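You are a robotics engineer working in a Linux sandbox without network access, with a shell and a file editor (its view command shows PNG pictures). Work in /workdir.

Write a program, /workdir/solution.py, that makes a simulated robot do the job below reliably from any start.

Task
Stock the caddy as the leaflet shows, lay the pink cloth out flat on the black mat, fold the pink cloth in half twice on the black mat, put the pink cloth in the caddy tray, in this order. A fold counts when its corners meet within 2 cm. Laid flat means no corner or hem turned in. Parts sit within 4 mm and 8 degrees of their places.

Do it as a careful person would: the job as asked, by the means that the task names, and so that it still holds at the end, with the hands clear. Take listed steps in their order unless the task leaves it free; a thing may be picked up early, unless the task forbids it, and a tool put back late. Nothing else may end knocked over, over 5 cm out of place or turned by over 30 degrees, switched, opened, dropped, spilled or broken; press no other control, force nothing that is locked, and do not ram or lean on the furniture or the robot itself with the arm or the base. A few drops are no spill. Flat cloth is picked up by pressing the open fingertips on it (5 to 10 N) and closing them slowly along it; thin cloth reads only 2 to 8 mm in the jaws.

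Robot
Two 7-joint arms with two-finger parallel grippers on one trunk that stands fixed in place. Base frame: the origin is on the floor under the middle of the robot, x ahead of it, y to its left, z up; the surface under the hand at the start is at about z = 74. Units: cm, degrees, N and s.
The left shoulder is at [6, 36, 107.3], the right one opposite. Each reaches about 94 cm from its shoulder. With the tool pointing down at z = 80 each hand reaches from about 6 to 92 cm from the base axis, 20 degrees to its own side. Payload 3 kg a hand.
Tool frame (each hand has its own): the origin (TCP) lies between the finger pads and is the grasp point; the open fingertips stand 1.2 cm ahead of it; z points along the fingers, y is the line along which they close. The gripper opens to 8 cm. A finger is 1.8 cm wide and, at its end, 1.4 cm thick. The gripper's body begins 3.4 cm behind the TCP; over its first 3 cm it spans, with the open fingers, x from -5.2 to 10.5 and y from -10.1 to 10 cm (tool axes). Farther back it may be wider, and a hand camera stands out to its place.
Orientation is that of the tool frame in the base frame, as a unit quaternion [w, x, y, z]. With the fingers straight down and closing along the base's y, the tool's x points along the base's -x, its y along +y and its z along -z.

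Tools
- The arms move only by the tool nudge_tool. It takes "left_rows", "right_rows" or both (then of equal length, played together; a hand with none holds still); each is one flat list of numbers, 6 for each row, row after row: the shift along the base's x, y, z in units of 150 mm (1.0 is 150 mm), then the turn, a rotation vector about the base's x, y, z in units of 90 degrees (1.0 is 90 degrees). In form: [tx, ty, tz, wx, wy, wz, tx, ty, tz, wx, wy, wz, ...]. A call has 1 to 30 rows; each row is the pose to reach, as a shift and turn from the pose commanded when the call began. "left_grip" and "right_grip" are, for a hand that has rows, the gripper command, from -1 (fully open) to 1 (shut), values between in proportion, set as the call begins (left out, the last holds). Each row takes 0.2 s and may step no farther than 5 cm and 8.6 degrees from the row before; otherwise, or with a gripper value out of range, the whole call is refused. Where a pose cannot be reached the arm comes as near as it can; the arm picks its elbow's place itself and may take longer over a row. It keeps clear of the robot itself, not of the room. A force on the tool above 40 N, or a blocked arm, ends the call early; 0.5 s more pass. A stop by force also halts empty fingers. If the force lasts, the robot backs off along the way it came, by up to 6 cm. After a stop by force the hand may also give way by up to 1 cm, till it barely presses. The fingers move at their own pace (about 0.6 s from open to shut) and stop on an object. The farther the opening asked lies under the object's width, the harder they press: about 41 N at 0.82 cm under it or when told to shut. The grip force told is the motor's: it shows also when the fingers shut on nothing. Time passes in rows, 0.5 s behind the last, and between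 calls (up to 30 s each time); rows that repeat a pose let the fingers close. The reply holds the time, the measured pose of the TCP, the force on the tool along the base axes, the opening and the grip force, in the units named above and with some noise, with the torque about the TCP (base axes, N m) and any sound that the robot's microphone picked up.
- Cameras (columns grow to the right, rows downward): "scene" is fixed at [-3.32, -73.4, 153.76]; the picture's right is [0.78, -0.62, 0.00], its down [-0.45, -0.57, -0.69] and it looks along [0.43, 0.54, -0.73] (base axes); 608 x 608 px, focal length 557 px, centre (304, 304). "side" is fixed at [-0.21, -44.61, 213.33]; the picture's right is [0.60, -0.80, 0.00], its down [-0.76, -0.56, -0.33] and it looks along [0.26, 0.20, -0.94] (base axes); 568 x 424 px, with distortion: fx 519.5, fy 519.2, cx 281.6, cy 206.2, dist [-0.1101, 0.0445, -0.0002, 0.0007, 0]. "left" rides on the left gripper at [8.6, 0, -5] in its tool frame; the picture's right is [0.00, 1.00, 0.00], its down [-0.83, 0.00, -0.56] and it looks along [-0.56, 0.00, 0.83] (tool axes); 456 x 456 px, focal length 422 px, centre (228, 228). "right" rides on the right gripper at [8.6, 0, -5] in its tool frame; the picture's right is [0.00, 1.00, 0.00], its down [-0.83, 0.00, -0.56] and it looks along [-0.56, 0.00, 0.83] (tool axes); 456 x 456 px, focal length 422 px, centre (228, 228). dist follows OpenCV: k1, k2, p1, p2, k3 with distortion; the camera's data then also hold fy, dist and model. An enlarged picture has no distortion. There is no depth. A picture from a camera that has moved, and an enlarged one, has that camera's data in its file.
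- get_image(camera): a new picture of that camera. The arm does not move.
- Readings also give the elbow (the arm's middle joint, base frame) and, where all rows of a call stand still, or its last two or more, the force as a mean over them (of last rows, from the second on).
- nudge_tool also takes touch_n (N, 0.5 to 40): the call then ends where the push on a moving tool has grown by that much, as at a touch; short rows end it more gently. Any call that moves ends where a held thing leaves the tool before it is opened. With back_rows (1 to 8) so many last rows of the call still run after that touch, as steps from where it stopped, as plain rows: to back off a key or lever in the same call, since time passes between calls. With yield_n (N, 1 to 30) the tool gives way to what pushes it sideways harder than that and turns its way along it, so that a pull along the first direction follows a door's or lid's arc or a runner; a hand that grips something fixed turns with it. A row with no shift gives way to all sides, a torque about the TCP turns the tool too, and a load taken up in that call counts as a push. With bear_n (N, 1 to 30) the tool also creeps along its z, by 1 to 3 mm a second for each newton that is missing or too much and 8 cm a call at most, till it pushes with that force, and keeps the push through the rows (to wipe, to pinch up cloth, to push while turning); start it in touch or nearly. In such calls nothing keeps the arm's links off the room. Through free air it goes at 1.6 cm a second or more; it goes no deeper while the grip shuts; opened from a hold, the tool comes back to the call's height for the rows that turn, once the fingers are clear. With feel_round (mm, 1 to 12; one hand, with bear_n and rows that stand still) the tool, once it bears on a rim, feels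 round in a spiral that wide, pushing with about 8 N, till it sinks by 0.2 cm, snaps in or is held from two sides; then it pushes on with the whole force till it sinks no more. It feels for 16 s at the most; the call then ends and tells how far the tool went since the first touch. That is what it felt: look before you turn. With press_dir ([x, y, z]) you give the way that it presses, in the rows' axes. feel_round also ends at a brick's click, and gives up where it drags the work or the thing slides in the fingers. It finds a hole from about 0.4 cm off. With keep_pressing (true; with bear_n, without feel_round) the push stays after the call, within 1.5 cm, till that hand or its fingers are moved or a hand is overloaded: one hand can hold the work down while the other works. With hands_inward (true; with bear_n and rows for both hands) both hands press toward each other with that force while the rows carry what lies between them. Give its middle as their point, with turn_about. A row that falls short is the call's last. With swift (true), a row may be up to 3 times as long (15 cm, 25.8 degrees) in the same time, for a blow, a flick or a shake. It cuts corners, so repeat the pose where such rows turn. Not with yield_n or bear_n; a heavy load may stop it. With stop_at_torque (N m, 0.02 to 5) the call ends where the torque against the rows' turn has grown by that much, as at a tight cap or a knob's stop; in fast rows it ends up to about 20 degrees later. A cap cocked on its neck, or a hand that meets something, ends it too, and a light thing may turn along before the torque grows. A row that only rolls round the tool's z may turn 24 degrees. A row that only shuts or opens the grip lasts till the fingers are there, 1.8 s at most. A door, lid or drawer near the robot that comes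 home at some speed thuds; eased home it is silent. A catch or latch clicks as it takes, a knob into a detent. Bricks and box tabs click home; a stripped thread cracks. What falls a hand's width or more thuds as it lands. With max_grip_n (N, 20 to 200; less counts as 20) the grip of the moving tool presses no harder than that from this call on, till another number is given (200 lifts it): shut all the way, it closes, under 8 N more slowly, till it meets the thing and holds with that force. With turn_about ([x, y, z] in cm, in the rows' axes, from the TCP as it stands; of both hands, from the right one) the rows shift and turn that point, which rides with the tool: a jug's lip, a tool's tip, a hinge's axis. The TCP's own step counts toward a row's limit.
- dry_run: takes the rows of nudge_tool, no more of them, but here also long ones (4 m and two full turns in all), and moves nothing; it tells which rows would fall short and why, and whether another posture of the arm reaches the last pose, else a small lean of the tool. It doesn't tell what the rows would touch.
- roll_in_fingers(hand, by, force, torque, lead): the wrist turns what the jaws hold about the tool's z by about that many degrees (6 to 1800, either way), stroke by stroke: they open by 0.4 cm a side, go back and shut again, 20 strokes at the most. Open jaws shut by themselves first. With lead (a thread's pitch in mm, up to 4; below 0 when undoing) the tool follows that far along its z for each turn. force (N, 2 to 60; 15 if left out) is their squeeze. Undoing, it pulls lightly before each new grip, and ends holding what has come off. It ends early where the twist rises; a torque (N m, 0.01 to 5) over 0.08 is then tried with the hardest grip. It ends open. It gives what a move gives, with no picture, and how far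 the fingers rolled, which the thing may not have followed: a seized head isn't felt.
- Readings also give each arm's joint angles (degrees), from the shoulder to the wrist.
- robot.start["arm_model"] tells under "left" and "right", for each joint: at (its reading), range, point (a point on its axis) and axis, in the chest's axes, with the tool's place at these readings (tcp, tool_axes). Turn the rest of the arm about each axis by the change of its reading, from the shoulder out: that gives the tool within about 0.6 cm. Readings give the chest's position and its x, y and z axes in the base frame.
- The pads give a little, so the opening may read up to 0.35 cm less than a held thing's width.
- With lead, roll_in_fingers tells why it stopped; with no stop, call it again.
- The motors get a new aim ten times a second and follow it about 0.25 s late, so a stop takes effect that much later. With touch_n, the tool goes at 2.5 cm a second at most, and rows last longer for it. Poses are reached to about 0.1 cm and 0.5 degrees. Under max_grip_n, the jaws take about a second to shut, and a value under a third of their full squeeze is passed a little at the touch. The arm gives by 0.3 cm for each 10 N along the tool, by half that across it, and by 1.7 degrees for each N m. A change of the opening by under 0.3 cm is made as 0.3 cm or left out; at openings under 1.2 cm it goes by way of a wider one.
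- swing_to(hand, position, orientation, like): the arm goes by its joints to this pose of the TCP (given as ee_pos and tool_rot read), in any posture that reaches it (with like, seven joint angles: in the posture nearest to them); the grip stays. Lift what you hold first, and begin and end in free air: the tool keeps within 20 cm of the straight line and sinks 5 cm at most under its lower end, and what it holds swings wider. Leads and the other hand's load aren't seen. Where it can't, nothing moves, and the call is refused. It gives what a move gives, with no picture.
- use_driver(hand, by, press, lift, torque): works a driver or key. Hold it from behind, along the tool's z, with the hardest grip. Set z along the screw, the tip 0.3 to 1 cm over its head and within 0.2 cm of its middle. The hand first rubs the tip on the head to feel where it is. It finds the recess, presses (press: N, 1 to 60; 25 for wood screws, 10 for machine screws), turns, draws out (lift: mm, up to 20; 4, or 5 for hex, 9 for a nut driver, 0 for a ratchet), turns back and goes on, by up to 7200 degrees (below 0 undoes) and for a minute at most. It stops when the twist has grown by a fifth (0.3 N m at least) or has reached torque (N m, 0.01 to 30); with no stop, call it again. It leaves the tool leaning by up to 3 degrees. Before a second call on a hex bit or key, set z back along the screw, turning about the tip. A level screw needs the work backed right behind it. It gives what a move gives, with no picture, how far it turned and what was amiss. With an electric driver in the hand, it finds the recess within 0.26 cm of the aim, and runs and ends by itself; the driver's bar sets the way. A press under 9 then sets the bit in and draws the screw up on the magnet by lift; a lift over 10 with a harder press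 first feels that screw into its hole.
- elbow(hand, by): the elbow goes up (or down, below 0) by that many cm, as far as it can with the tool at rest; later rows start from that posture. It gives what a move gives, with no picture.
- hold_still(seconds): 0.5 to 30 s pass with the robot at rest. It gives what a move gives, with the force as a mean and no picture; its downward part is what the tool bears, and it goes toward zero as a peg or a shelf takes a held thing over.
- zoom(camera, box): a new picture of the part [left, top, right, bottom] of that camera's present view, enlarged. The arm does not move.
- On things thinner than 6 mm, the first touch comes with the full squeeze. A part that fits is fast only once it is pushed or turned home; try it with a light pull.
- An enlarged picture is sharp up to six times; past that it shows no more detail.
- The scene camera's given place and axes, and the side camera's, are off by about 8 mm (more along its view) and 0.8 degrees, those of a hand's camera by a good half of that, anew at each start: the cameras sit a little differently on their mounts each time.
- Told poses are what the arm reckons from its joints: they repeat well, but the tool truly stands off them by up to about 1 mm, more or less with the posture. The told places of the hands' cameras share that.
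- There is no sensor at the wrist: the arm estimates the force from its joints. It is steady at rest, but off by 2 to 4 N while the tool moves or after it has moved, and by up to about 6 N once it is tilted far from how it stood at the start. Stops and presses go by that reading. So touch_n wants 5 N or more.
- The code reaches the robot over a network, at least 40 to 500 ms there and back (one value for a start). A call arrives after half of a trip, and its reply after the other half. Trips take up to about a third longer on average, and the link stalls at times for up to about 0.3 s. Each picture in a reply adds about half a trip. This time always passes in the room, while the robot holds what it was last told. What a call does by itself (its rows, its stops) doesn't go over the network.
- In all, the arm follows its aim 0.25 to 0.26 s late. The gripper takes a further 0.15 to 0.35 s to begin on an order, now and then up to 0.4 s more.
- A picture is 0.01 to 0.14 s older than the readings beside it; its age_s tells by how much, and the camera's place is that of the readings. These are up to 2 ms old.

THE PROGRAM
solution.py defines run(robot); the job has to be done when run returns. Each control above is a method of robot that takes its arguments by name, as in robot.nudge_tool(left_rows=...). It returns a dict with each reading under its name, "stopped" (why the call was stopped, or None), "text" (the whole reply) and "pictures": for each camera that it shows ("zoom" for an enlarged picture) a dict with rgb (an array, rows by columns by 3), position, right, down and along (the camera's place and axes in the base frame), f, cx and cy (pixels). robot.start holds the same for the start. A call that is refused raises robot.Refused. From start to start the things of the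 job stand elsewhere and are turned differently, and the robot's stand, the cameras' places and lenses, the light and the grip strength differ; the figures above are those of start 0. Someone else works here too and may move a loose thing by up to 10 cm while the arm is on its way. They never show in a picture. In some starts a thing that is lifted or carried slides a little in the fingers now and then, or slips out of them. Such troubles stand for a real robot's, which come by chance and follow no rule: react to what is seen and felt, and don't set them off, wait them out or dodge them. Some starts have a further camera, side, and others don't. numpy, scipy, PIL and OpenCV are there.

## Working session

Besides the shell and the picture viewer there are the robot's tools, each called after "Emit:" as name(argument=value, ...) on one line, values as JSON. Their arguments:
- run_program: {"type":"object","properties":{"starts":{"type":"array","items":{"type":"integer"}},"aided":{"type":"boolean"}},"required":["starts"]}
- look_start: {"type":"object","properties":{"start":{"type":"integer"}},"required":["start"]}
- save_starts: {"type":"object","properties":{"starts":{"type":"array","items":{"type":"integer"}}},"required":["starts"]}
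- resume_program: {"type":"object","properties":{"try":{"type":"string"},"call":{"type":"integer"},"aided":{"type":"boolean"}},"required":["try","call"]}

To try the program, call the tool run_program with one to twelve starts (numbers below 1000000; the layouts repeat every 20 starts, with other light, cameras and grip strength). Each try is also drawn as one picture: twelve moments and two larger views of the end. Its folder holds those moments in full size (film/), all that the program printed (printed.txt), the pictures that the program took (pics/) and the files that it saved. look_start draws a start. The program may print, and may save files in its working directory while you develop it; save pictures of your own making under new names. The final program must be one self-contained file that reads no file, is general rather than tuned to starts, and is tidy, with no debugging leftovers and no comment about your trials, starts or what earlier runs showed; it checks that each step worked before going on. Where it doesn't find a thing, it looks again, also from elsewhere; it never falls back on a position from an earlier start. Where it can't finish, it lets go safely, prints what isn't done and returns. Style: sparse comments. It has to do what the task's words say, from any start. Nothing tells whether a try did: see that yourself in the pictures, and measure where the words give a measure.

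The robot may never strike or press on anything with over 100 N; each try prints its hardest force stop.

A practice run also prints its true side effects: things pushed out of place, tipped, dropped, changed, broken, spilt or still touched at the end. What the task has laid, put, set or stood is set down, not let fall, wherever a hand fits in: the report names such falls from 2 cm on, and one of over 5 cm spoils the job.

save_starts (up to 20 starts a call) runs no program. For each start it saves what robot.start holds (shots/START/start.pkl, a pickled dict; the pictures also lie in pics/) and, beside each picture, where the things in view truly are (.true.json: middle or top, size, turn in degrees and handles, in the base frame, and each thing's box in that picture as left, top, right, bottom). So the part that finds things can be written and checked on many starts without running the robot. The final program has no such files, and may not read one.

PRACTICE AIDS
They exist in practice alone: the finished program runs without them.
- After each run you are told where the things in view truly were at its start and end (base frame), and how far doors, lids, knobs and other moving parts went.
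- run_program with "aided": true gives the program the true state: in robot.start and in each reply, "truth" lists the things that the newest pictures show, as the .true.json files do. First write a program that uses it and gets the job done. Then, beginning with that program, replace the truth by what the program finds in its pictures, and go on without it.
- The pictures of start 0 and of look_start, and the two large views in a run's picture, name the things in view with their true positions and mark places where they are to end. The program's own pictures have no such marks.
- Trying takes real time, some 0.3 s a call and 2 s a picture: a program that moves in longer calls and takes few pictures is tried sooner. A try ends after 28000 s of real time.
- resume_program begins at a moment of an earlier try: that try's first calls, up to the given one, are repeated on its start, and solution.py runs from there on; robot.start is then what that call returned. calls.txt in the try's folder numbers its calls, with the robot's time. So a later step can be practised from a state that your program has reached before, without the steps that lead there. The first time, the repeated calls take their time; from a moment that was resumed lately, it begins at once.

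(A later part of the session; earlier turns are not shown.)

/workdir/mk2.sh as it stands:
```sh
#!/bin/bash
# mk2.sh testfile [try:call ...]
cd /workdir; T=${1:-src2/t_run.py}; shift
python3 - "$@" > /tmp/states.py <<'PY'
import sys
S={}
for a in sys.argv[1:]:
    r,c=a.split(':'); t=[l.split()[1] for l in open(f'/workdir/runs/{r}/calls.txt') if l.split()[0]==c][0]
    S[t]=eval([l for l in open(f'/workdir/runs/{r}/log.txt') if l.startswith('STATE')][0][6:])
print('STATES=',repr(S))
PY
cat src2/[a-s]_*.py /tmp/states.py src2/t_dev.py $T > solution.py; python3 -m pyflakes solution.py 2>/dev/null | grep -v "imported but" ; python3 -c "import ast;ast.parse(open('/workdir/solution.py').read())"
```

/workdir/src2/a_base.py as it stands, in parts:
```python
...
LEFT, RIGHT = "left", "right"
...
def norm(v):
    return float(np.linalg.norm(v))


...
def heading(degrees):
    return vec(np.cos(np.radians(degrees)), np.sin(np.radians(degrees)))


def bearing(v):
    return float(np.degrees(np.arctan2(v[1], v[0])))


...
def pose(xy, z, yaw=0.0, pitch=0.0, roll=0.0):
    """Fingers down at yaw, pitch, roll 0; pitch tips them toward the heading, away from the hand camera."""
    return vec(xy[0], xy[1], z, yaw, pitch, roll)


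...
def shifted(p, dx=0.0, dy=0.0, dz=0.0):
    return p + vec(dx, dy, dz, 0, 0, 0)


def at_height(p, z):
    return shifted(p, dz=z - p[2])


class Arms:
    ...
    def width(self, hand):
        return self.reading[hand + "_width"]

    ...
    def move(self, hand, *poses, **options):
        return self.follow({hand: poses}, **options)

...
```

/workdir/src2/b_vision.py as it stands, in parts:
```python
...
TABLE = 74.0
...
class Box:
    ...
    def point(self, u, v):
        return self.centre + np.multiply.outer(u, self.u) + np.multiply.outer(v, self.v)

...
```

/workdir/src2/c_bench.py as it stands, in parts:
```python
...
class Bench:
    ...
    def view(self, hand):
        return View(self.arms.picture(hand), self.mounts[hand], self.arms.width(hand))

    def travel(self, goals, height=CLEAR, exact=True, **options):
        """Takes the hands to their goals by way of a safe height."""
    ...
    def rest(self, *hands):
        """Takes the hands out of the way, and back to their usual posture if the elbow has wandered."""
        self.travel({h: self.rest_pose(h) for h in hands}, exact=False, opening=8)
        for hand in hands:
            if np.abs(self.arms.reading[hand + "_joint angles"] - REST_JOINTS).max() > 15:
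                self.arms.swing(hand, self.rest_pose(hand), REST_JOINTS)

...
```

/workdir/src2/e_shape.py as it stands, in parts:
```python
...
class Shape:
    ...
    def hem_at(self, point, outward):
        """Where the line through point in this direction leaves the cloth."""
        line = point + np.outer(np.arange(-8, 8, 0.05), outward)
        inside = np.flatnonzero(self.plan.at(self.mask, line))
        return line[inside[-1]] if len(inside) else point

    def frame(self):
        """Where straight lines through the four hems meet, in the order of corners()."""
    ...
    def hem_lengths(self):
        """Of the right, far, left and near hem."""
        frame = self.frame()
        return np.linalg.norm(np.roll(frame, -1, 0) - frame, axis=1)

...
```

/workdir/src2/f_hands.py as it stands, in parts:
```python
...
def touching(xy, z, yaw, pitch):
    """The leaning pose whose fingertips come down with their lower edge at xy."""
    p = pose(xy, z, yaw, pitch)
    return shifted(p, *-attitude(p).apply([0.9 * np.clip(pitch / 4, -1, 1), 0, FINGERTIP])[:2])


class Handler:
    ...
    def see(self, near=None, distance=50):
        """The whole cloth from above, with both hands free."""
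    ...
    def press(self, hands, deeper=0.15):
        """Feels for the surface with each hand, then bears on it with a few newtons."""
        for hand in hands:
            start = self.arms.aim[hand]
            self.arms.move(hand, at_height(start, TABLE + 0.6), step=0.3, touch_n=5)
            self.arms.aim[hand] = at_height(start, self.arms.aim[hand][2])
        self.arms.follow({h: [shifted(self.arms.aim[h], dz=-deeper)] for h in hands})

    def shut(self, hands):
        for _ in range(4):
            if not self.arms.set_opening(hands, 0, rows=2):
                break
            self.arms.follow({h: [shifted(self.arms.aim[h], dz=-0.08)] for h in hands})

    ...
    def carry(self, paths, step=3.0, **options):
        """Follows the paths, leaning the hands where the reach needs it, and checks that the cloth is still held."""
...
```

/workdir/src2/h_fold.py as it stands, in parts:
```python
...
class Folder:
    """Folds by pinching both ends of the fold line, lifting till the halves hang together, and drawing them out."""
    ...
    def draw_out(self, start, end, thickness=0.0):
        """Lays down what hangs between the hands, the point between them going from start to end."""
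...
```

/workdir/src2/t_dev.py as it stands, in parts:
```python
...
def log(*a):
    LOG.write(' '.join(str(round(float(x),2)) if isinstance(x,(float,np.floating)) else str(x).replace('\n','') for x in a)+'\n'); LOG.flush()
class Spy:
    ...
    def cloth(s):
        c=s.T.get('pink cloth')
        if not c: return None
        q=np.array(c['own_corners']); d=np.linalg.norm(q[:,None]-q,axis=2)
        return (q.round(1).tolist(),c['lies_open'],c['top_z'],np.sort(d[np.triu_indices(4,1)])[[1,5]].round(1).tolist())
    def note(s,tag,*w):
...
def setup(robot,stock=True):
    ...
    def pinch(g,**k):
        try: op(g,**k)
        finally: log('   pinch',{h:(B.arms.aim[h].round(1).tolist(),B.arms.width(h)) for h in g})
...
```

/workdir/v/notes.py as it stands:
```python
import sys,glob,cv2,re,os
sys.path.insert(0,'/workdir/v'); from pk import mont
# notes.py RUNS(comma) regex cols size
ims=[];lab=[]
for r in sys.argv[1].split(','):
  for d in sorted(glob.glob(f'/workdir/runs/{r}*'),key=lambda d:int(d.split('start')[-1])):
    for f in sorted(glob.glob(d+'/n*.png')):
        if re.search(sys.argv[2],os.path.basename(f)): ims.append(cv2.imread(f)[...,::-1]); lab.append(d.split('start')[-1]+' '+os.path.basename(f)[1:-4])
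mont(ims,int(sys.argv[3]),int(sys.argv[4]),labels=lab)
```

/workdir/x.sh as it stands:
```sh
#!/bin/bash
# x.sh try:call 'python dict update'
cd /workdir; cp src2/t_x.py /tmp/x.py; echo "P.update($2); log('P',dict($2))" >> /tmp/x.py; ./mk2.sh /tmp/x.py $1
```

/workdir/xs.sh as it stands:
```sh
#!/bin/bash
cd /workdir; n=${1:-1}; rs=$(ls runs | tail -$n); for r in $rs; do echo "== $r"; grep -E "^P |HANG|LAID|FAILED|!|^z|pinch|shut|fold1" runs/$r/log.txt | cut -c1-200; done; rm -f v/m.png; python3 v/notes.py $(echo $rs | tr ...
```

Emit:
resume_program(try="050_start9", call=121, aided=true)

```text
start 9: the program ran to its end; ended at 352 s after 24 calls; force stops 0; side effects: care cloth is still touched; picture: runs/086_start9/film.png
truly, at the start (base frame, cm): spray bottle middle [45.2, -51.1, 79.7], turned 44.0 degrees; glue stick middle [40.4, -20.5, 78.6], turned -13.0 degrees; oil dropper middle [38.7, -30.4, 78.4], turned -101.0 degrees; tube of nozzle needles middle [36.0, -20.5, 78.3], turned -120.0 degrees; pink cloth middle [58.5, 40.2, 76.4], its own corners [[49.0, 34.3, 74.1], [60.3, 38.2, 74.1], [64.1, 51.3, 74.1], [58.3, 34.5, 74.8]], 19% lying open; black mat top [53.2, 7.0, 74.3], turned -90.0 degrees; caddy tray top [54.7, -29.5, 74.7], turned -90.0 degrees; cleaning caddy middle [54.7, -26.8, 75.6], turned -90.0 degrees
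truly, at the end (base frame, cm): spray bottle middle [45.2, -51.1, 79.7], turned 44.0 degrees; glue stick middle [40.4, -20.5, 78.6], turned -13.0 degrees; oil dropper middle [38.7, -30.4, 78.4], turned -101.0 degrees; tube of nozzle needles middle [36.0, -20.5, 78.3], turned -120.0 degrees; pink cloth middle [53.8, -3.1, 76.5], its own corners [[43.7, 4.0, 74.4], [43.7, 3.9, 74.6], [63.4, 3.7, 75.0], [63.6, 3.8, 74.4]], 35% lying open; black mat top [53.2, 7.0, 74.3], turned -90.0 degrees; caddy tray top [54.7, -29.5, 74.7], turned -90.0 degrees; cleaning caddy middle [54.7, -26.8, 75.6], turned -90.0 degrees; leaflet middle [87.5, 6.8, 87.3], turned -101.0 degrees
```

```bash
cd /workdir; ./xs.sh 1 beak 4 400; grep beak runs/$(ls runs | tail -1)/log.txt | cut -c1-260
```

```text
== 086_start9
P {'go': 0}
[2] 306 fold1 area 0.510 | ([[38.9, 15.2, 74.4], [39.0, 15.5, 74.5], [68.3, 15.5, 75.4], [67.7, 15.3, 74.4]], 0.52, 75.5, [1.2, 29.4])
   pinch {'right': ([53.6, 1.7, 75.8, 89.6, 16.0, 0.0], 0.36)}
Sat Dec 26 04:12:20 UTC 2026
[10] 335 beak | ([[39.1, 14.4, 74.4], [39.2, 14.3, 74.6], [68.0, 14.4, 75.1], [68.1, 14.5, 74.4]], 0.48, 76.1, [0.7, 29.0])
[12] 337 beak1_2_8 [ 0.6  0.6  0.6  0.6  0.5 -1.2  0.2  0.5  0.4  0.5  0.5] | ([[39.9, 13.8, 74.4], [40.0, 13.8, 74.6], [67.1, 14.1, 75.0], [67.5, 14.1, 74.4]], 0.47, 77.7, [0.7, 27.6])
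[14] 340 beak2.5_4_0 [ 0.2  0.3  0.2  0.1 -0.  -2.  -0.3 -0.2 -0.1  0.1  0.1] | ([[41.2, 12.5, 74.4], [41.3, 12.5, 74.6], [65.9, 12.7, 74.9], [66.1, 12.7, 74.4]], 0.44, 79.7, [0.5, 24.9])
[16] 342 beak4_6_-6 [-0.7 -0.5 -0.5 -0.6 -0.9 -1.8 -1.1 -1.  -0.7 -0.6 -0.5] | ([[42.2, 10.6, 74.4], [42.3, 10.5, 74.6], [64.9, 10.5, 74.9], [65.2, 10.6, 74.4]], 0.4, 81.6, [0.6, 23.0])
[18] 344 beak6_6_-6 [-0.3 -0.3 -0.3 -0.6 -0.8 -1.8 -0.9 -0.6 -0.4 -0.2 -0.2] | ([[43.0, 9.2, 74.4], [43.0, 9.1, 74.6], [64.2, 9.0, 75.0], [64.4, 9.1, 74.4]], 0.39, 81.6, [0.6, 21.4])
[20] 347 beak8_6_-6 [-0.2 -0.3 -0.4 -0.5 -0.7 -1.3 -0.8 -0.4 -0.2 -0.1 -0.1] | ([[43.7, 7.6, 74.4], [43.7, 7.6, 74.6], [63.5, 7.3, 74.9], [63.8, 7.4, 74.4]], 0.38, 81.6, [0.6, 20.1])
[22] 349 beak8_8_-10 [-1.5 -1.6 -1.6 -1.8 -1.9 -2.2 -2.1 -1.7 -1.5 -1.5 -1.6] | ([[43.6, 5.9, 74.4], [43.6, 5.8, 74.6], [63.6, 5.5, 75.0], [63.7, 5.6, 74.4]], 0.35, 83.7, [0.6, 20.1])
[24] 351 beak10_8_-10 [-1.8 -1.6 -1.6 -1.7 -1.8 -2.2 -2.1 -1.6 -1.5 -1.4 -1.5] | ([[43.7, 4.0, 74.4], [43.7, 3.9, 74.6], [63.4, 3.7, 75.0], [63.6, 3.8, 74.4]], 0.35, 83.7, [0.6, 19.9])
```

View /workdir/v/m.png

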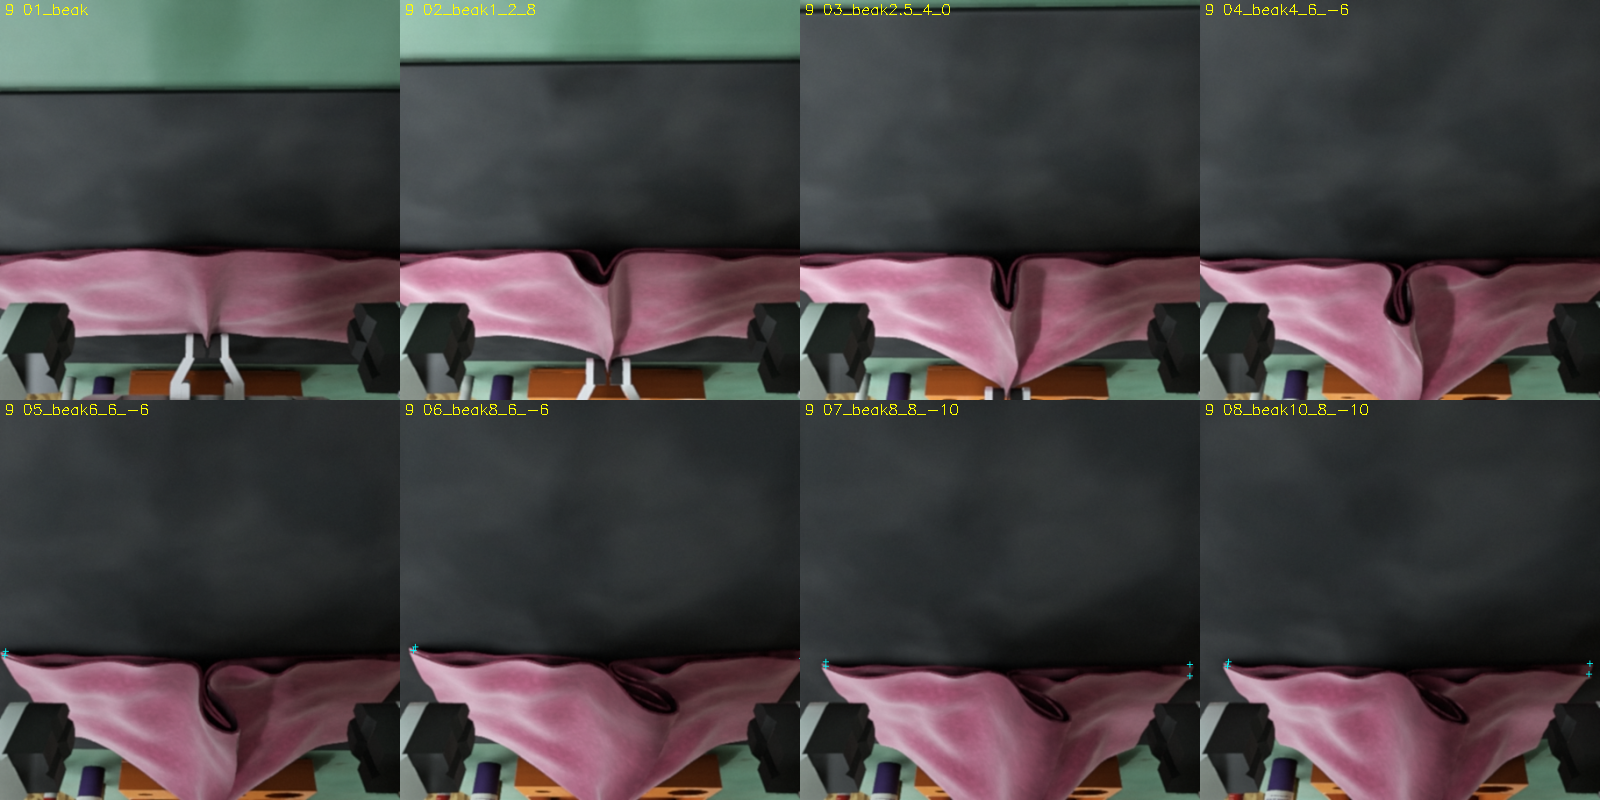

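```bash
cd /workdir; ./x.sh 050_start9:121 "go=1,seq=((1,2,8),(2.5,4,0),(3.3,5.3,-4)),lp=23,lend=14,end=12"
```

```text
(no output)
```

Emit:
resume_program(try="050_start9", call=121, aided=true)

```text
start 9: the program ran to its end; ended at 369 s after 29 calls; force stops 0; side effects: none; picture: runs/087_start9/film.png
truly, at the start (base frame, cm): spray bottle middle [45.2, -51.1, 79.7], turned 44.0 degrees; glue stick middle [40.4, -20.5, 78.6], turned -13.0 degrees; oil dropper middle [38.7, -30.4, 78.4], turned -101.0 degrees; tube of nozzle needles middle [36.0, -20.5, 78.3], turned -120.0 degrees; pink cloth middle [58.5, 40.2, 76.4], its own corners [[49.0, 34.3, 74.1], [60.3, 38.2, 74.1], [64.1, 51.3, 74.1], [58.3, 34.5, 74.8]], 19% lying open; black mat top [53.2, 7.0, 74.3], turned -90.0 degrees; caddy tray top [54.7, -29.5, 74.7], turned -90.0 degrees; cleaning caddy middle [54.7, -26.8, 75.6], turned -90.0 degrees
truly, at the end (base frame, cm): spray bottle middle [45.2, -51.1, 79.7], turned 44.0 degrees; glue stick middle [40.4, -20.5, 78.6], turned -13.0 degrees; oil dropper middle [38.7, -30.4, 78.4], turned -101.0 degrees; tube of nozzle needles middle [36.0, -20.5, 78.3], turned -120.0 degrees; pink cloth middle [47.1, 10.2, 74.8], its own corners [[51.8, 18.3, 74.7], [50.9, 17.7, 74.4], [53.9, 17.8, 75.3], [53.4, 15.5, 74.4]], 28% lying open; black mat top [53.2, 7.0, 74.3], turned -90.0 degrees; caddy tray top [54.7, -29.5, 74.7], turned -90.0 degrees; leaflet middle [87.5, 6.8, 87.3], turned -101.0 degrees; cleaning caddy middle [54.7, -26.8, 75.6], turned -90.0 degrees
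```

```bash
cd /workdir; ./xs.sh 1 "beak3|inside|shut|level" 4 400
```

```text
== 087_start9
P {'go': 1, 'seq': ((1, 2, 8), (2.5, 4, 0), (3.3, 5.3, -4)), 'lp': 23, 'lend': 14, 'end': 12}
[2] 306 fold1 area 0.509 | ([[38.9, 15.2, 74.4], [39.0, 15.5, 74.5], [68.3, 15.5, 75.4], [67.7, 15.3, 74.4]], 0.52, 75.5, [1.2, 29.4])
   pinch {'right': ([53.6, 1.6, 75.8, 89.7, 16.0, 0.0], 0.36)}
[21] 346 shut 0.87 0.36 | ([[43.3, 12.0, 74.4], [43.6, 12.1, 74.5], [65.2, 11.7, 74.9], [65.5, 11.8, 74.4]], 0.4, 81.0, [0.6, 22.2])
z dist 12.48 18.5
LAID [[-1.6  0.9 -0.7  1.4] [ 0.4 -1.8  1.   0.5] [-0.3 -0.3  0.   0.6]] (0.28, 76.4, [2.2, 3.3])
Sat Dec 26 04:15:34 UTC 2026
```

View /workdir/v/m.png

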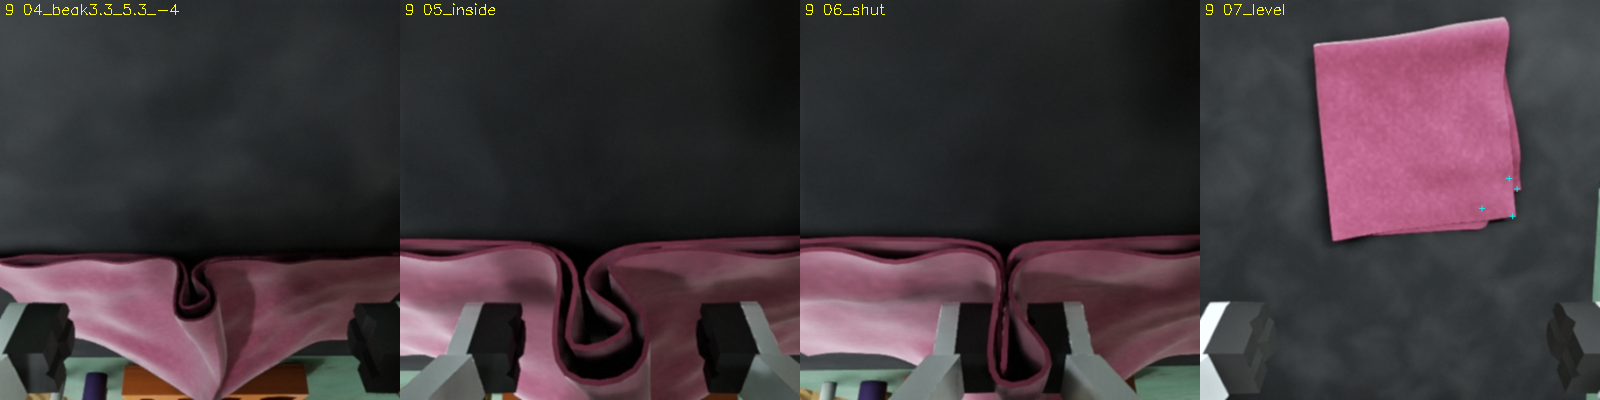

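```bash
cd /workdir; cut -c1-250 runs/087_start9/log.txt | tail -12; echo; cut -c1-250 runs/079_start9/log.txt | tail -12; rm -f v/m.png; python3 v/notes.py 087_start9,079_start9 "beak[124]|inside|shut" 5 320
```

```text
STATE {'mat': ([53.10051523791471, 7.019013030540081], -0.1370556347714651, [35.9969105707009, 36.06188933709122]), 'caddy': ([54.80195617675781, -26.74388885498047], 0.0, [19.800003051757812, 25.19999885559082]), 'mounts': {'left': [-0.1596133816772
[2] 306 fold1 area 0.509 | ([[38.9, 15.2, 74.4], [39.0, 15.5, 74.5], [68.3, 15.5, 75.4], [67.7, 15.3, 74.4]], 0.52, 75.5, [1.2, 29.4])
   pinch {'right': ([53.6, 1.6, 75.8, 89.7, 16.0, 0.0], 0.36)}
[10] 331 beak | ([[39.0, 14.4, 74.4], [39.2, 14.5, 74.5], [68.1, 14.5, 75.1], [68.1, 14.6, 74.4]], 0.49, 76.3, [0.7, 29.1])
[12] 333 beak1_2_8 [ 0.7  0.8  0.7  0.9  0.8  0.4 -1.  -3.   0.6  0.7  0.8] | ([[39.9, 13.9, 74.4], [40.1, 14.1, 74.6], [67.2, 14.1, 74.9], [67.5, 14.2, 74.4]], 0.47, 77.9, [0.6, 27.6])
[14] 336 beak2.5_4_0 [ 0.6  0.6  0.5  0.4  0.3  0.  -4.8 -0.5  0.4  0.5  0.5] | ([[41.2, 12.8, 74.4], [41.3, 13.0, 74.6], [65.9, 12.9, 74.9], [66.2, 13.0, 74.4]], 0.42, 79.8, [0.6, 25.0])
[16] 338 beak3.3_5.3_-4 [-0.2 -0.1 -0.2 -0.2 -0.2 -0.6 -7.4 -0.3 -0.   0.1  0.1] | ([[41.8, 11.7, 74.4], [42.0, 11.9, 74.6], [65.2, 11.7, 74.9], [65.5, 11.8, 74.4]], 0.42, 81.0, [0.6, 23.7])
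[19] 343 inside | ([[41.8, 11.7, 74.4], [42.0, 11.8, 74.6], [65.2, 11.7, 74.9], [65.5, 11.8, 74.4]], 0.42, 81.0, [0.6, 23.7])
[21] 346 shut 0.87 0.36 | ([[43.3, 12.0, 74.4], [43.6, 12.1, 74.5], [65.2, 11.7, 74.9], [65.5, 11.8, 74.4]], 0.4, 81.0, [0.6, 22.2])
z dist 12.48 18.5
LAID [[-1.6  0.9 -0.7  1.4] [ 0.4 -1.8  1.   0.5] [-0.3 -0.3  0.   0.6]] (0.28, 76.4, [2.2, 3.3])
[29] 368 level area 0.274 [15.5 16.3 16.2 15. ] | ([[51.8, 18.3, 74.7], [50.9, 17.7, 74.4], [53.9, 17.8, 75.3], [53.4, 15.5, 74.4]], 0.28, 76.4, [2.2, 3.3])

STATE {'mat': ([53.10051523791471, 7.019013030540081], -0.1370556347714651, [35.9969105707009, 36.06188933709122]), 'caddy': ([54.80195617675781, -26.74388885498047], 0.0, [19.800003051757812, 25.19999885559082]), 'mounts': {'left': [-0.1596133816772
[2] 306 fold1 area 0.509 | ([[38.9, 15.2, 74.4], [39.0, 15.5, 74.5], [68.3, 15.5, 75.4], [67.7, 15.3, 74.4]], 0.52, 75.5, [1.2, 29.4])
   pinch {'right': ([53.6, 1.5, 75.7, 89.7, 18.0, 0.0], 0.34)}
[10] 330 beak | ([[39.0, 14.6, 74.4], [39.1, 14.6, 74.6], [68.1, 14.5, 75.1], [68.2, 14.6, 74.4]], 0.49, 76.1, [0.7, 29.2])
[12] 332 beak1_2_10 [ 0.8  0.8  0.8  0.8  0.8 -0.4  0.5  0.7  0.7  0.6  0.6] | ([[39.9, 14.0, 74.4], [40.0, 14.0, 74.6], [67.3, 14.1, 74.9], [67.6, 14.1, 74.4]], 0.47, 77.7, [0.6, 27.7])
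[14] 334 beak2.5_2.5_6 [ 1.   0.9  0.8  0.8  0.5 -0.8  0.5  0.6  0.6  0.8  0.8] | ([[40.9, 13.2, 74.4], [41.0, 13.2, 74.6], [66.3, 13.3, 74.9], [66.6, 13.3, 74.4]], 0.45, 78.2, [0.6, 25.7])
[16] 336 beak4_3_4 [1.1 0.9 0.9 0.8 0.7 0.  0.5 0.6 0.7 0.8 0.9] | ([[41.7, 12.2, 74.4], [41.9, 12.2, 74.6], [65.4, 12.3, 74.9], [65.7, 12.3, 74.4]], 0.44, 78.6, [0.6, 24.0])
[19] 341 inside | ([[41.8, 12.2, 74.4], [41.9, 12.2, 74.6], [65.4, 12.2, 74.9], [65.7, 12.3, 74.4]], 0.43, 78.6, [0.6, 23.9])
[21] 344 shut 0.46 0.34 | ([[42.1, 12.2, 74.4], [42.1, 12.2, 74.6], [65.1, 12.3, 75.0], [65.4, 12.3, 74.4]], 0.42, 78.6, [0.7, 23.3])
z dist 12.69
LAID [[ 0.  -0.6  0.4  0.2] [ 0.2  0.3 -0.9  0.4] [-0.5 -0.5 -0.3  1.4]] (0.26, 76.3, [1.2, 2.1])
[29] 364 level area 0.265 [15.5 15.5 15.6 15.1] | ([[53.9, 17.2, 74.4], [53.2, 17.3, 74.4], [54.1, 17.4, 76.3], [54.2, 16.1, 74.6]], 0.26, 76.3, [1.2, 2.1])
```

View /workdir/v/m.png

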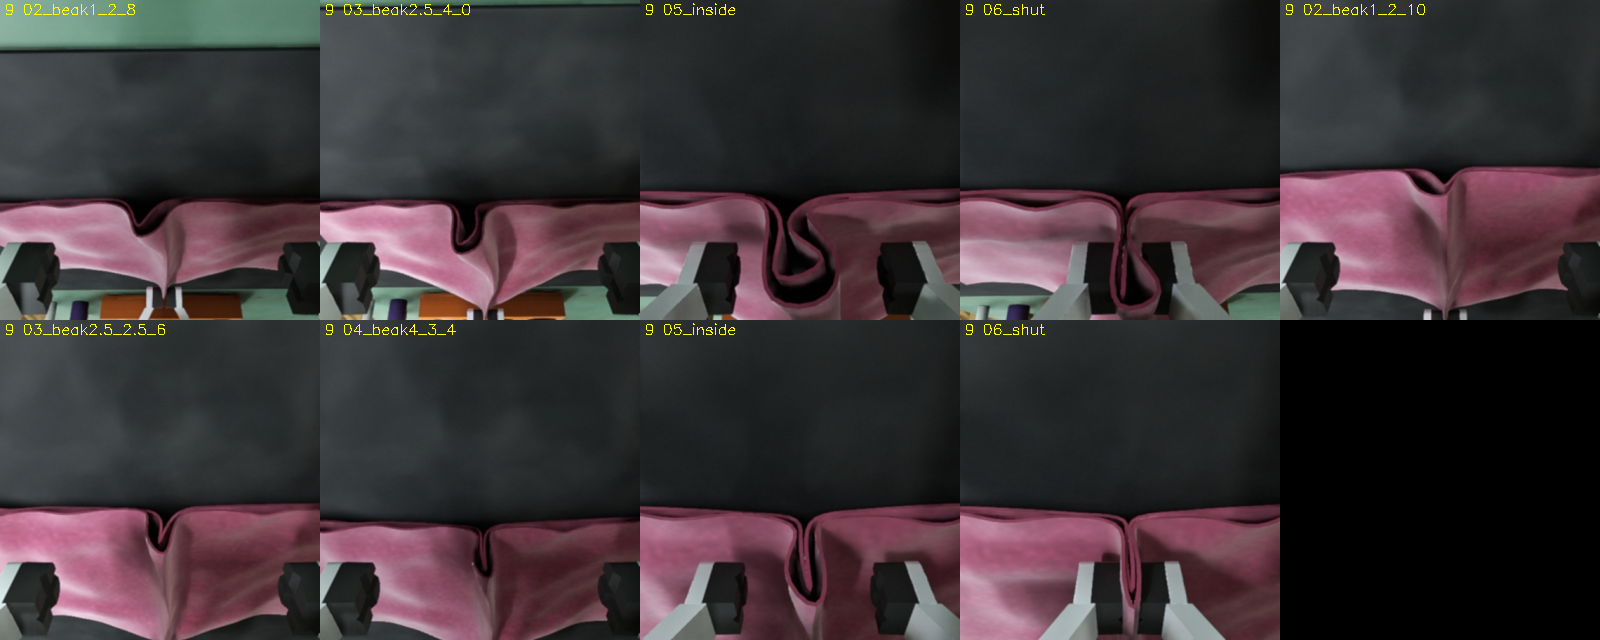

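```bash
cd /workdir
cat > src2/t_x.py <<'E'
def rel(R,tag):
    q=np.array(R.T['pink cloth']['own_corners']); q=q[np.lexsort((q[:,2],))]; log(tag,(q-q.mean(0)).T,R.cloth()[1:])
def run(robot):
    try:
        R,B,H=setup(robot,False); A=B.arms; u,v=B.mat.u,B.mat.v; F=Folder(H,None)
        sh=H.see(B.mat.point(0,2),42); R.note('fold1',sh)
        a,b,c,d=fr=sh.frame(); yaw=bearing(b-a+c-d)+90; out=heading(yaw)
        fold=sh.hem_at(fr.mean(0)-7.5*out,-out)
        B.rest(LEFT)
        hem=fold+14.3*out
        o=touching(hem-P['in']*out,TABLE+3.5,yaw-180,P['lp'])
        if P['first']:
            B.travel({LEFT:o},opening=P['lo']); H.press([LEFT],-P['hover']); o[2]=A.aim[LEFT][2]
        H.pinch({RIGHT:touching(fold+P['inset']*out,0,yaw,P['pitch'])},opening=P['ro'],lift=0.1)
        g=A.aim[RIGHT]
        if not P['first']:
            B.travel({LEFT:o},opening=P['lo']); H.press([LEFT],-P['hover']); o[2]=A.aim[LEFT][2]
        R.note('beak',B.view(LEFT))
        for back,dz,tip,lback,ldz in P['seq']:
            H.carry({RIGHT:[pose(g[:2]-back*out,g[2]+dz,yaw,tip)],LEFT:[shifted(o,*-lback*out,ldz)]},step=0.6); R.note(f'beak{back}_{dz}_{tip}',B.view(LEFT))
        A.move(LEFT,at_height(A.aim[LEFT],TABLE+P['lz']),step=1)
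        H.shut([LEFT]); H.holding.add(LEFT); R.note('shut',B.view(LEFT),A.width(LEFT),A.width(RIGHT))
        l,r=A.aim[LEFT],A.aim[RIGHT]; dist=norm((l-r)[:3]); slope=np.degrees(np.arcsin((r-l)[2]/dist)); log('z dist',dist,slope)
        H.carry({LEFT:[pose(r[:2]+(dist+P['taut'])*out,r[2]+1,yaw-180,P['lend'])],RIGHT:[pose(r,r[2]+1,yaw,P['end'])]},step=1)
        end=B.mat.point(-11,1.8)
        F.draw_out(B.mat.point(12,1.8),end,0.2); rel(R,'LAID')
        sh=H.see(end+6.5*u,30); R.note('level',sh,sh.hem_lengths())
    except Failed as e: print('FAILED',e); log('FAILED',e)
P={'in':2.4}; P.update(first=0,inset=0.1,pitch=16,ro=5,seq=((1,2,8,0.5,0),(2.5,2.8,5,1.4,0),(3.7,3.3,2,2.2,0.3)),lp=12,lo=2.4,hover=0.45,lz=3.0,taut=0,end=12,lend=10)
E
./x.sh 050_start9:121 "lo=2.4"
```

```text
(no output)
```

Emit:
resume_program(try="050_start9", call=121, aided=true)

```text
start 9: the program ran to its end; ended at 367 s after 29 calls; force stops 0; side effects: none; picture: runs/088_start9/film.png
truly, at the start (base frame, cm): spray bottle middle [45.2, -51.1, 79.7], turned 44.0 degrees; glue stick middle [40.4, -20.5, 78.6], turned -13.0 degrees; oil dropper middle [38.7, -30.4, 78.4], turned -101.0 degrees; tube of nozzle needles middle [36.0, -20.5, 78.3], turned -120.0 degrees; pink cloth middle [58.5, 40.2, 76.4], its own corners [[49.0, 34.3, 74.1], [60.3, 38.2, 74.1], [64.1, 51.3, 74.1], [58.3, 34.5, 74.8]], 19% lying open; black mat top [53.2, 7.0, 74.3], turned -90.0 degrees; caddy tray top [54.7, -29.5, 74.7], turned -90.0 degrees; cleaning caddy middle [54.7, -26.8, 75.6], turned -90.0 degrees
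truly, at the end (base frame, cm): spray bottle middle [45.2, -51.1, 79.7], turned 44.0 degrees; glue stick middle [40.4, -20.5, 78.6], turned -13.0 degrees; oil dropper middle [38.7, -30.4, 78.4], turned -101.0 degrees; tube of nozzle needles middle [36.0, -20.5, 78.3], turned -120.0 degrees; pink cloth middle [47.3, 10.2, 74.8], its own corners [[53.5, 17.6, 74.4], [52.5, 17.6, 74.4], [53.6, 18.0, 76.3], [53.5, 16.3, 74.6]], 26% lying open; black mat top [53.2, 7.0, 74.3], turned -90.0 degrees; caddy tray top [54.7, -29.5, 74.7], turned -90.0 degrees; leaflet middle [87.5, 6.8, 87.3], turned -101.0 degrees; cleaning caddy middle [54.7, -26.8, 75.6], turned -90.0 degrees
```

```bash
cd /workdir; ./xs.sh 1 "beak|inside|shut|level" 6 280; grep beak runs/$(ls runs | tail -1)/log.txt | cut -c1-160
```

```text
== 088_start9
P {'lo': 2.4}
[2] 306 fold1 area 0.509 | ([[38.9, 15.2, 74.4], [39.0, 15.5, 74.5], [68.3, 15.5, 75.4], [67.7, 15.3, 74.4]], 0.52, 75.5, [1.2, 29.4])
   pinch {'right': ([53.7, 1.7, 75.8, 89.7, 16.0, 0.0], 0.36)}
[21] 345 shut 0.44 0.36 | ([[42.0, 12.2, 74.4], [42.3, 12.4, 74.5], [65.0, 12.5, 75.1], [65.4, 12.4, 74.4]], 0.43, 79.1, [0.8, 23.4])
z dist 12.31 9.68
LAID [[ 0.2 -0.8  0.2  0.3] [ 0.2  0.2 -1.1  0.6] [-0.5 -0.5 -0.3  1.4]] (0.26, 76.3, [1.3, 2.4])
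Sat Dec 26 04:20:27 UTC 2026
[12] 334 beak | ([[39.0, 14.4, 74.4], [39.4, 14.7, 74.6], [68.0, 14.7, 75.2], [68.1, 14.7, 74.4]], 0.49, 76.2, [0.8, 29.1])
[14] 336 beak1_2_8 | ([[39.8, 13.9, 74.4], [40.3, 14.1, 74.6], [67.1, 14.2, 75.0], [67.6, 14.1, 74.4]], 0.47, 77.9, [0.8, 27.8])
[16] 339 beak2.5_2.8_5 | ([[40.8, 13.0, 74.4], [41.2, 13.2, 74.6], [66.2, 13.3, 75.0], [66.6, 13.2, 74.4]], 0.45, 78.6, [0.7, 25.8])
[18] 341 beak3.7_3.3_2 | ([[41.5, 12.2, 74.4], [41.9, 12.3, 74.6], [65.4, 12.4, 75.0], [65.9, 12.4, 74.4]], 0.43, 79.1, [0.8, 24.4])
```

View /workdir/v/m.png

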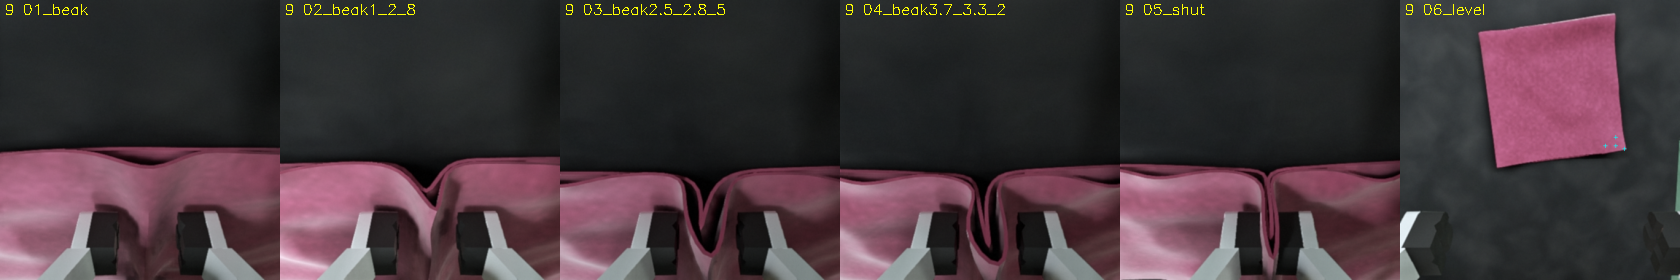

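```bash
cd /workdir
cat src2/g_spread.py; for r in runs/075_start*; do echo $r $(grep -B3 -m1 "fold1" $r/log.txt | grep -E "^\[" | sed 's/.*| (//' | cut -c1-110 | tr '\n' ' '); done
```

```text
# ---------------------------------------------------------------- laying the cloth flat

class Spreader:
    """Opens the crumpled cloth and lays it flat on the mat."""

    def __init__(self, handler):
        self.do, self.arms, self.mat = handler, handler.arms, handler.mat
        x, y = self.mat.centre
        self.home = self.mat.point(-1.8, 1.8)
        self.work = vec(max(45, x - 10), np.clip(0, y + 7, y + 22))
        self.near_end = self.mat.point(min(max(-16, 35 - x), 48.5 - x), 6)
        self.far_end = self.mat.point(14.5, 4.2)

    def note(self, *what):
        pass

    def run(self):
        """Returns the cloth's outline once it lies flat."""
        shape, rounds = self.do.see(), 0
        self.note("pile", shape)
        for _ in range(9):
            try:
                if self.mat.local(shape.centre)[1] < -20:
                    self.do.fetch(shape)
                    shape = self.do.see()
                if rounds >= 3 or not self.can_take(shape, -1):
                    rounds = 0
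                    self.open_out(shape)
                else:
                    self.lay_again(shape, -1)
                rounds += 1
                shape = self.do.see(self.near_end + 12 * self.mat.u)
                self.note("toward", shape, shape.corners(self.mat))
                if self.can_take(shape, 1):
                    self.lay_again(shape, 1)
                    shape = self.smooth(self.do.see(self.home + 4 * self.mat.u, 44))
                    if self.is_flat(shape):
                        return shape
            except Failed as trouble:
                print(f"cloth: {trouble}; trying again")
                self.note("FAILED", trouble)
                self.do.put_down()
                shape = self.do.see()
                self.note("after", shape)
        raise Failed("the cloth does not lie flat")

    def is_flat(self, shape):
        on_mat = (np.abs(self.mat.local(shape.outline)) < self.mat.size / 2 + 0.2).all()
        return (on_mat and shape.area > 0.955 * CLOTH ** 2 and shape.hem_lengths().min() > CLOTH - 1
                and shape.shortfalls().max() < 1.4)

    def take_tip(self, shape, tips):
        """Pinches one of the tips with the left hand. Returns the yaw at which the cloth trails to the right."""
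        for tip in tips:
            inward = shape.inward(tip)
            yaw = wrap(inward + 35, 180) - 35
            grip = leaned(LEFT, pose(shape.pinch_near(tip, yaw), TABLE + 1.5, yaw), most=16, sideways=False)
            if stretch_of(LEFT, grip) < 70.5 and self.mat.local(grip[:2])[1] > -10:
                self.do.pinch({LEFT: grip}, height=TABLE + 7)
                return self.mat.yaw + (-90 if abs(wrap(yaw - inward)) < 90 else 70)
        raise Failed("no end of the cloth is in reach")

    def hold_diagonal(self, shape):
        """Hung by one corner, the cloth trails the opposite one; hung by any other point, it trails some corner."""
        tips, end = shape.tips(), self.work + 21 * self.mat.v
        for _ in range(4):
            self.do.bench.rest(RIGHT)
            yaw = self.take_tip(shape, tips)
            self.do.lay({LEFT: pose(end, 0, yaw)}, self.mat.v, 41)
            shape, tip = self.do.see_tip(RIGHT, end - 31 * self.mat.v, -self.mat.v)
            self.note("kite", shape, tip, norm(tip - end))
            if norm(tip - end) > 31:
                turn = np.clip(shape.inward(tip), 60, 120)
                grip = self.do.beside_caddy(pose(shape.pinch_near(tip, turn), 0, turn))
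                self.do.pinch({RIGHT: grip}, height=TABLE + 4)
                return {LEFT: yaw - self.mat.yaw, RIGHT: 90}
            self.do.release()
            tips = [tip] + shape.tips()
        raise Failed("two opposite corners were not found")

    def open_out(self, shape):
        """The taut diagonal is laid as a triangle; its upper apex and one end of the diagonal are then neighbours."""
        yaws = self.hold_diagonal(shape)
        u, v = self.mat.u, self.mat.v
        apex = self.work - 7 * u + 3 * v
        gap = self.do.stretch(apex, self.do.gap() - 3, 37, TABLE + 29, yaws, pull=8)
        self.note("diagonal", gap)
        if gap < 31:
            raise Failed("the hands do not hold opposite corners")
        ends = self.do.side_by_side(apex + 22 * u, gap, 0, yaws)
        ends[RIGHT][4] = 15
        self.do.lay(ends, u, 24)
        self.do.release([LEFT])
        shape, tip = self.do.see_tip(LEFT, apex + 5 * u + 4 * v, -u)
        self.note("triangle", shape, tip)
        yaw = np.clip(shape.inward(tip), -30, 10)
        grip = pose(shape.pinch_near(tip, yaw), TABLE + 9, yaw)
        self.do.bench.travel({LEFT: shifted(grip, *12 * v)})
        self.do.pinch({LEFT: grip}, height=TABLE + 4, over=TABLE + 7)
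        yaws = {LEFT: -50, RIGHT: 50}
        gap = self.do.stretch(self.near_end + 15 * u, 20, 28, TABLE + 36, yaws)
        self.note("edge", gap)
        self.do.lay(self.do.side_by_side(self.near_end, gap, 0, yaws), -u, 28)
        self.do.release()

    def corner_grips(self, shape, way):
        """Pinches at the two far corners (way 1) or the two near ones (way -1)."""
        corners = dict(zip((RIGHT, LEFT), shape.corners(self.mat)[[1, 2] if way > 0 else [0, 3]]))
        turn = np.clip(wrap(bearing(corners[LEFT] - corners[RIGHT]) - 90), -25, 25)
        yaws = {h: turn - 90 * SIDE[h] for h in HANDS}
        return {h: pose(shape.pinch_inside(corners[h], yaws[h]), TABLE + 1.5, yaws[h]) for h in HANDS}

    def can_take(self, shape, way):
        grips = self.corner_grips(shape, way)
        return (shape.area > 0.6 * CLOTH ** 2 and grips[LEFT][1] - grips[RIGHT][1] > 18
                and all(22 < stretch_of(h, p) < 71 and self.mat.local(p[:2])[0] < 12.5 for h, p in grips.items()))

    def lay_again(self, shape, way):
        """Takes two corners and draws the cloth out behind them, away from the robot or toward it."""
        self.do.pinch({h: self.do.beside_caddy(p) for h, p in self.corner_grips(shape, way).items()})
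        yaws, end, direction = {LEFT: -90, RIGHT: 90}, self.far_end if way > 0 else self.near_end, way * self.mat.u
        gap = self.do.stretch(end - 16 * direction, min(self.do.gap(), 26) - 1, 28, TABLE + 33, yaws)
        self.note("edge", gap)
        ends = self.do.side_by_side(end, gap, 0, yaws)
        for hand in HANDS:
            ends[hand][5] = 18 * SIDE[hand] * (way > 0)
        self.do.lay(ends, direction, 28)
        self.do.release()

    def draw_home(self, shape):
        """Draws the cloth to its place by the near hem, which unrolls what is tucked under the far one."""
        right, _, _, left = shape.frame()
        along = unit(left - right)
        outward = vec(-along[1], along[0])
        starts = {h: shape.hem_at((left + right) / 2 + SIDE[h] * 11.5 * along, outward) - 2.2 * outward for h in HANDS}
        self.do.slide(starts, {h: self.home - (CLOTH / 2 - 1.8) * self.mat.u + SIDE[h] * 11.5 * self.mat.v for h in HANDS})

    def smooth(self, shape):
        self.note("away", shape, shape.frame(), shape.hem_lengths(), shape.shortfalls())
        for _ in range(2):
            lengths, near_hem = shape.hem_lengths(), self.mat.local(shape.frame()[[0, 3]])[:, 0].mean()
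            if self.is_flat(shape) or shape.area < 0.8 * CLOTH ** 2 or lengths[3] < CLOTH - 2 or near_hem < -15.8:
                break
            self.draw_home(shape)
            shape = self.do.see(self.home, 44)
            self.note("drawn", shape, self.mat.local(shape.frame()), shape.hem_lengths(), shape.shortfalls())
        curled = shape.frame()[shape.shortfalls() > 0.9]
        if len(curled) and shape.hem_lengths().min() > CLOTH - 1:
            for corner in curled:
                self.do.brush(LEFT if corner[1] > shape.centre[1] else RIGHT, corner, unit(corner - shape.centre))
            shape = self.do.see(self.home, 44)
            self.note("brushed", shape, self.mat.local(shape.frame()), shape.hem_lengths(), shape.shortfalls())
        return shape
runs/075_start0 [[31.2, 0.3, 74.4], [31.4, 0.5, 75.0], [61.1, 0.4, 75.0], [60.8, 0.0, 74.4]], 0.51, 75.5, [0.8, 29.9])
runs/075_start1 [[41.8, -20.4, 74.4], [41.4, 9.0, 74.4], [70.7, 9.8, 74.8], [71.5, -19.3, 74.4]], 1.0, 75.3, [29.3, 41.8]) [[41.2, 0.3, 74.5], [41.4, 0.5, 74.5], [70.9, 0.7, 74.8], [70.8, 0.2, 74.6]], 0.51, 75.6, [0.5, 29.7])
runs/075_start11 [[36.1, 5.0, 74.8], [65.8, 5.1, 74.4], [65.7, 5.3, 74.7], [36.4, 5.5, 74.9]], 0.49, 75.6, [0.6, 29.7])
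runs/075_start12 [[65.9, -14.8, 75.3], [36.5, -14.6, 74.5], [36.3, -14.8, 74.4], [65.7, -15.0, 74.4]], 0.5, 75.4, [0.9, 29.6])
runs/075_start13 [[36.8, -25.6, 74.5], [36.6, 4.0, 74.4], [65.9, 4.5, 74.4], [66.3, -24.5, 74.4]], 1.0, 75.0, [29.3, 41.9]) [[36.0, -4.8, 74.4], [36.5, -4.5, 74.4], [65.9, -4.5, 74.8], [65.8, -5.0, 74.6]], 0.5, 75.4, [0.6, 29.9])
runs/075_start14 [[46.4, -20.4, 75.0], [46.8, 9.1, 74.4], [76.1, 9.3, 74.4], [75.7, -20.2, 74.5]], 0.99, 75.0, [29.3, 42.0]) [[46.0, 0.2, 74.6], [46.4, 0.6, 74.9], [75.9, 0.5, 74.6], [75.4, 0.3, 74.4]], 0.51, 75.7, [0.6, 29.9])
runs/075_start16 [[41.6, 18.4, 74.7], [41.7, -10.2, 75.3], [70.4, -11.0, 74.9], [71.3, 18.3, 74.4]], 0.99, 75.9, [28.7, 41.2]) [[41.5, 10.5, 75.2], [41.5, 10.1, 74.4], [70.8, 10.1, 74.4], [70.9, 10.2, 74.5]], 0.51, 75.5, [0.9, 29.4])
runs/075_start18 [[53.1, -13.3, 74.8], [80.0, -13.0, 74.5], [80.4, 15.9, 74.8], [52.9, 16.2, 74.3]], 0.9, 77.2, [27.5, 40.0]) [[46.5, -15.6, 74.7], [75.9, -14.8, 74.6], [75.4, 14.3, 74.4], [45.9, 13.9, 74.4]], 0.99, 75.0, [29.4, 41.6]) [[45.7, 5.3, 74.4], [75.3, 4.9, 74.4], [75.3, 5.6, 74.6], [45.8, 5.6, 74.7]], 0.52, 76.5, [0.7, 29.6])
runs/075_start2 [[53.1, -2.4, 74.7], [54.6, 26.5, 74.1], [80.2, 25.7, 74.4], [79.0, -3.5, 74.4]], 0.88, 77.2, [25.9, 39.0]) [[46.8, -5.5, 74.7], [47.1, 23.6, 74.4], [75.8, 24.4, 74.8], [76.4, -4.8, 74.4]], 1.0, 75.4, [29.1, 41.7]) [[46.4, 15.3, 74.4], [46.8, 15.5, 74.4], [75.9, 15.5, 75.2], [75.9, 15.2, 74.4]], 0.51, 75.5, [0.9, 29.5])
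runs/075_start3 [[51.1, 20.7, 75.1], [80.2, 20.5, 74.8], [81.1, 19.9, 74.9], [51.3, 20.5, 74.4]], 0.51, 75.8, [1.1, 30.0])
runs/075_start5 [[36.7, 4.4, 74.9], [66.2, 5.9, 74.5], [65.9, 34.5, 74.4], [36.4, 33.9, 74.4]], 1.0, 75.1, [29.5, 41.9]) [[35.9, 25.3, 74.4], [65.6, 25.0, 74.4], [65.9, 25.7, 74.4], [36.5, 25.8, 74.5]], 0.52, 75.5, [0.8, 30.0])
runs/075_start6 [[41.3, -25.2, 74.4], [70.6, -23.9, 75.0], [70.5, 4.5, 74.4], [41.6, 4.3, 74.4]], 0.98, 75.1, [28.9, 41.7]) [[40.9, -4.7, 74.4], [70.6, -4.8, 74.4], [70.6, -4.4, 74.5], [41.4, -4.4, 74.4]], 0.51, 75.4, [0.6, 29.7])
```

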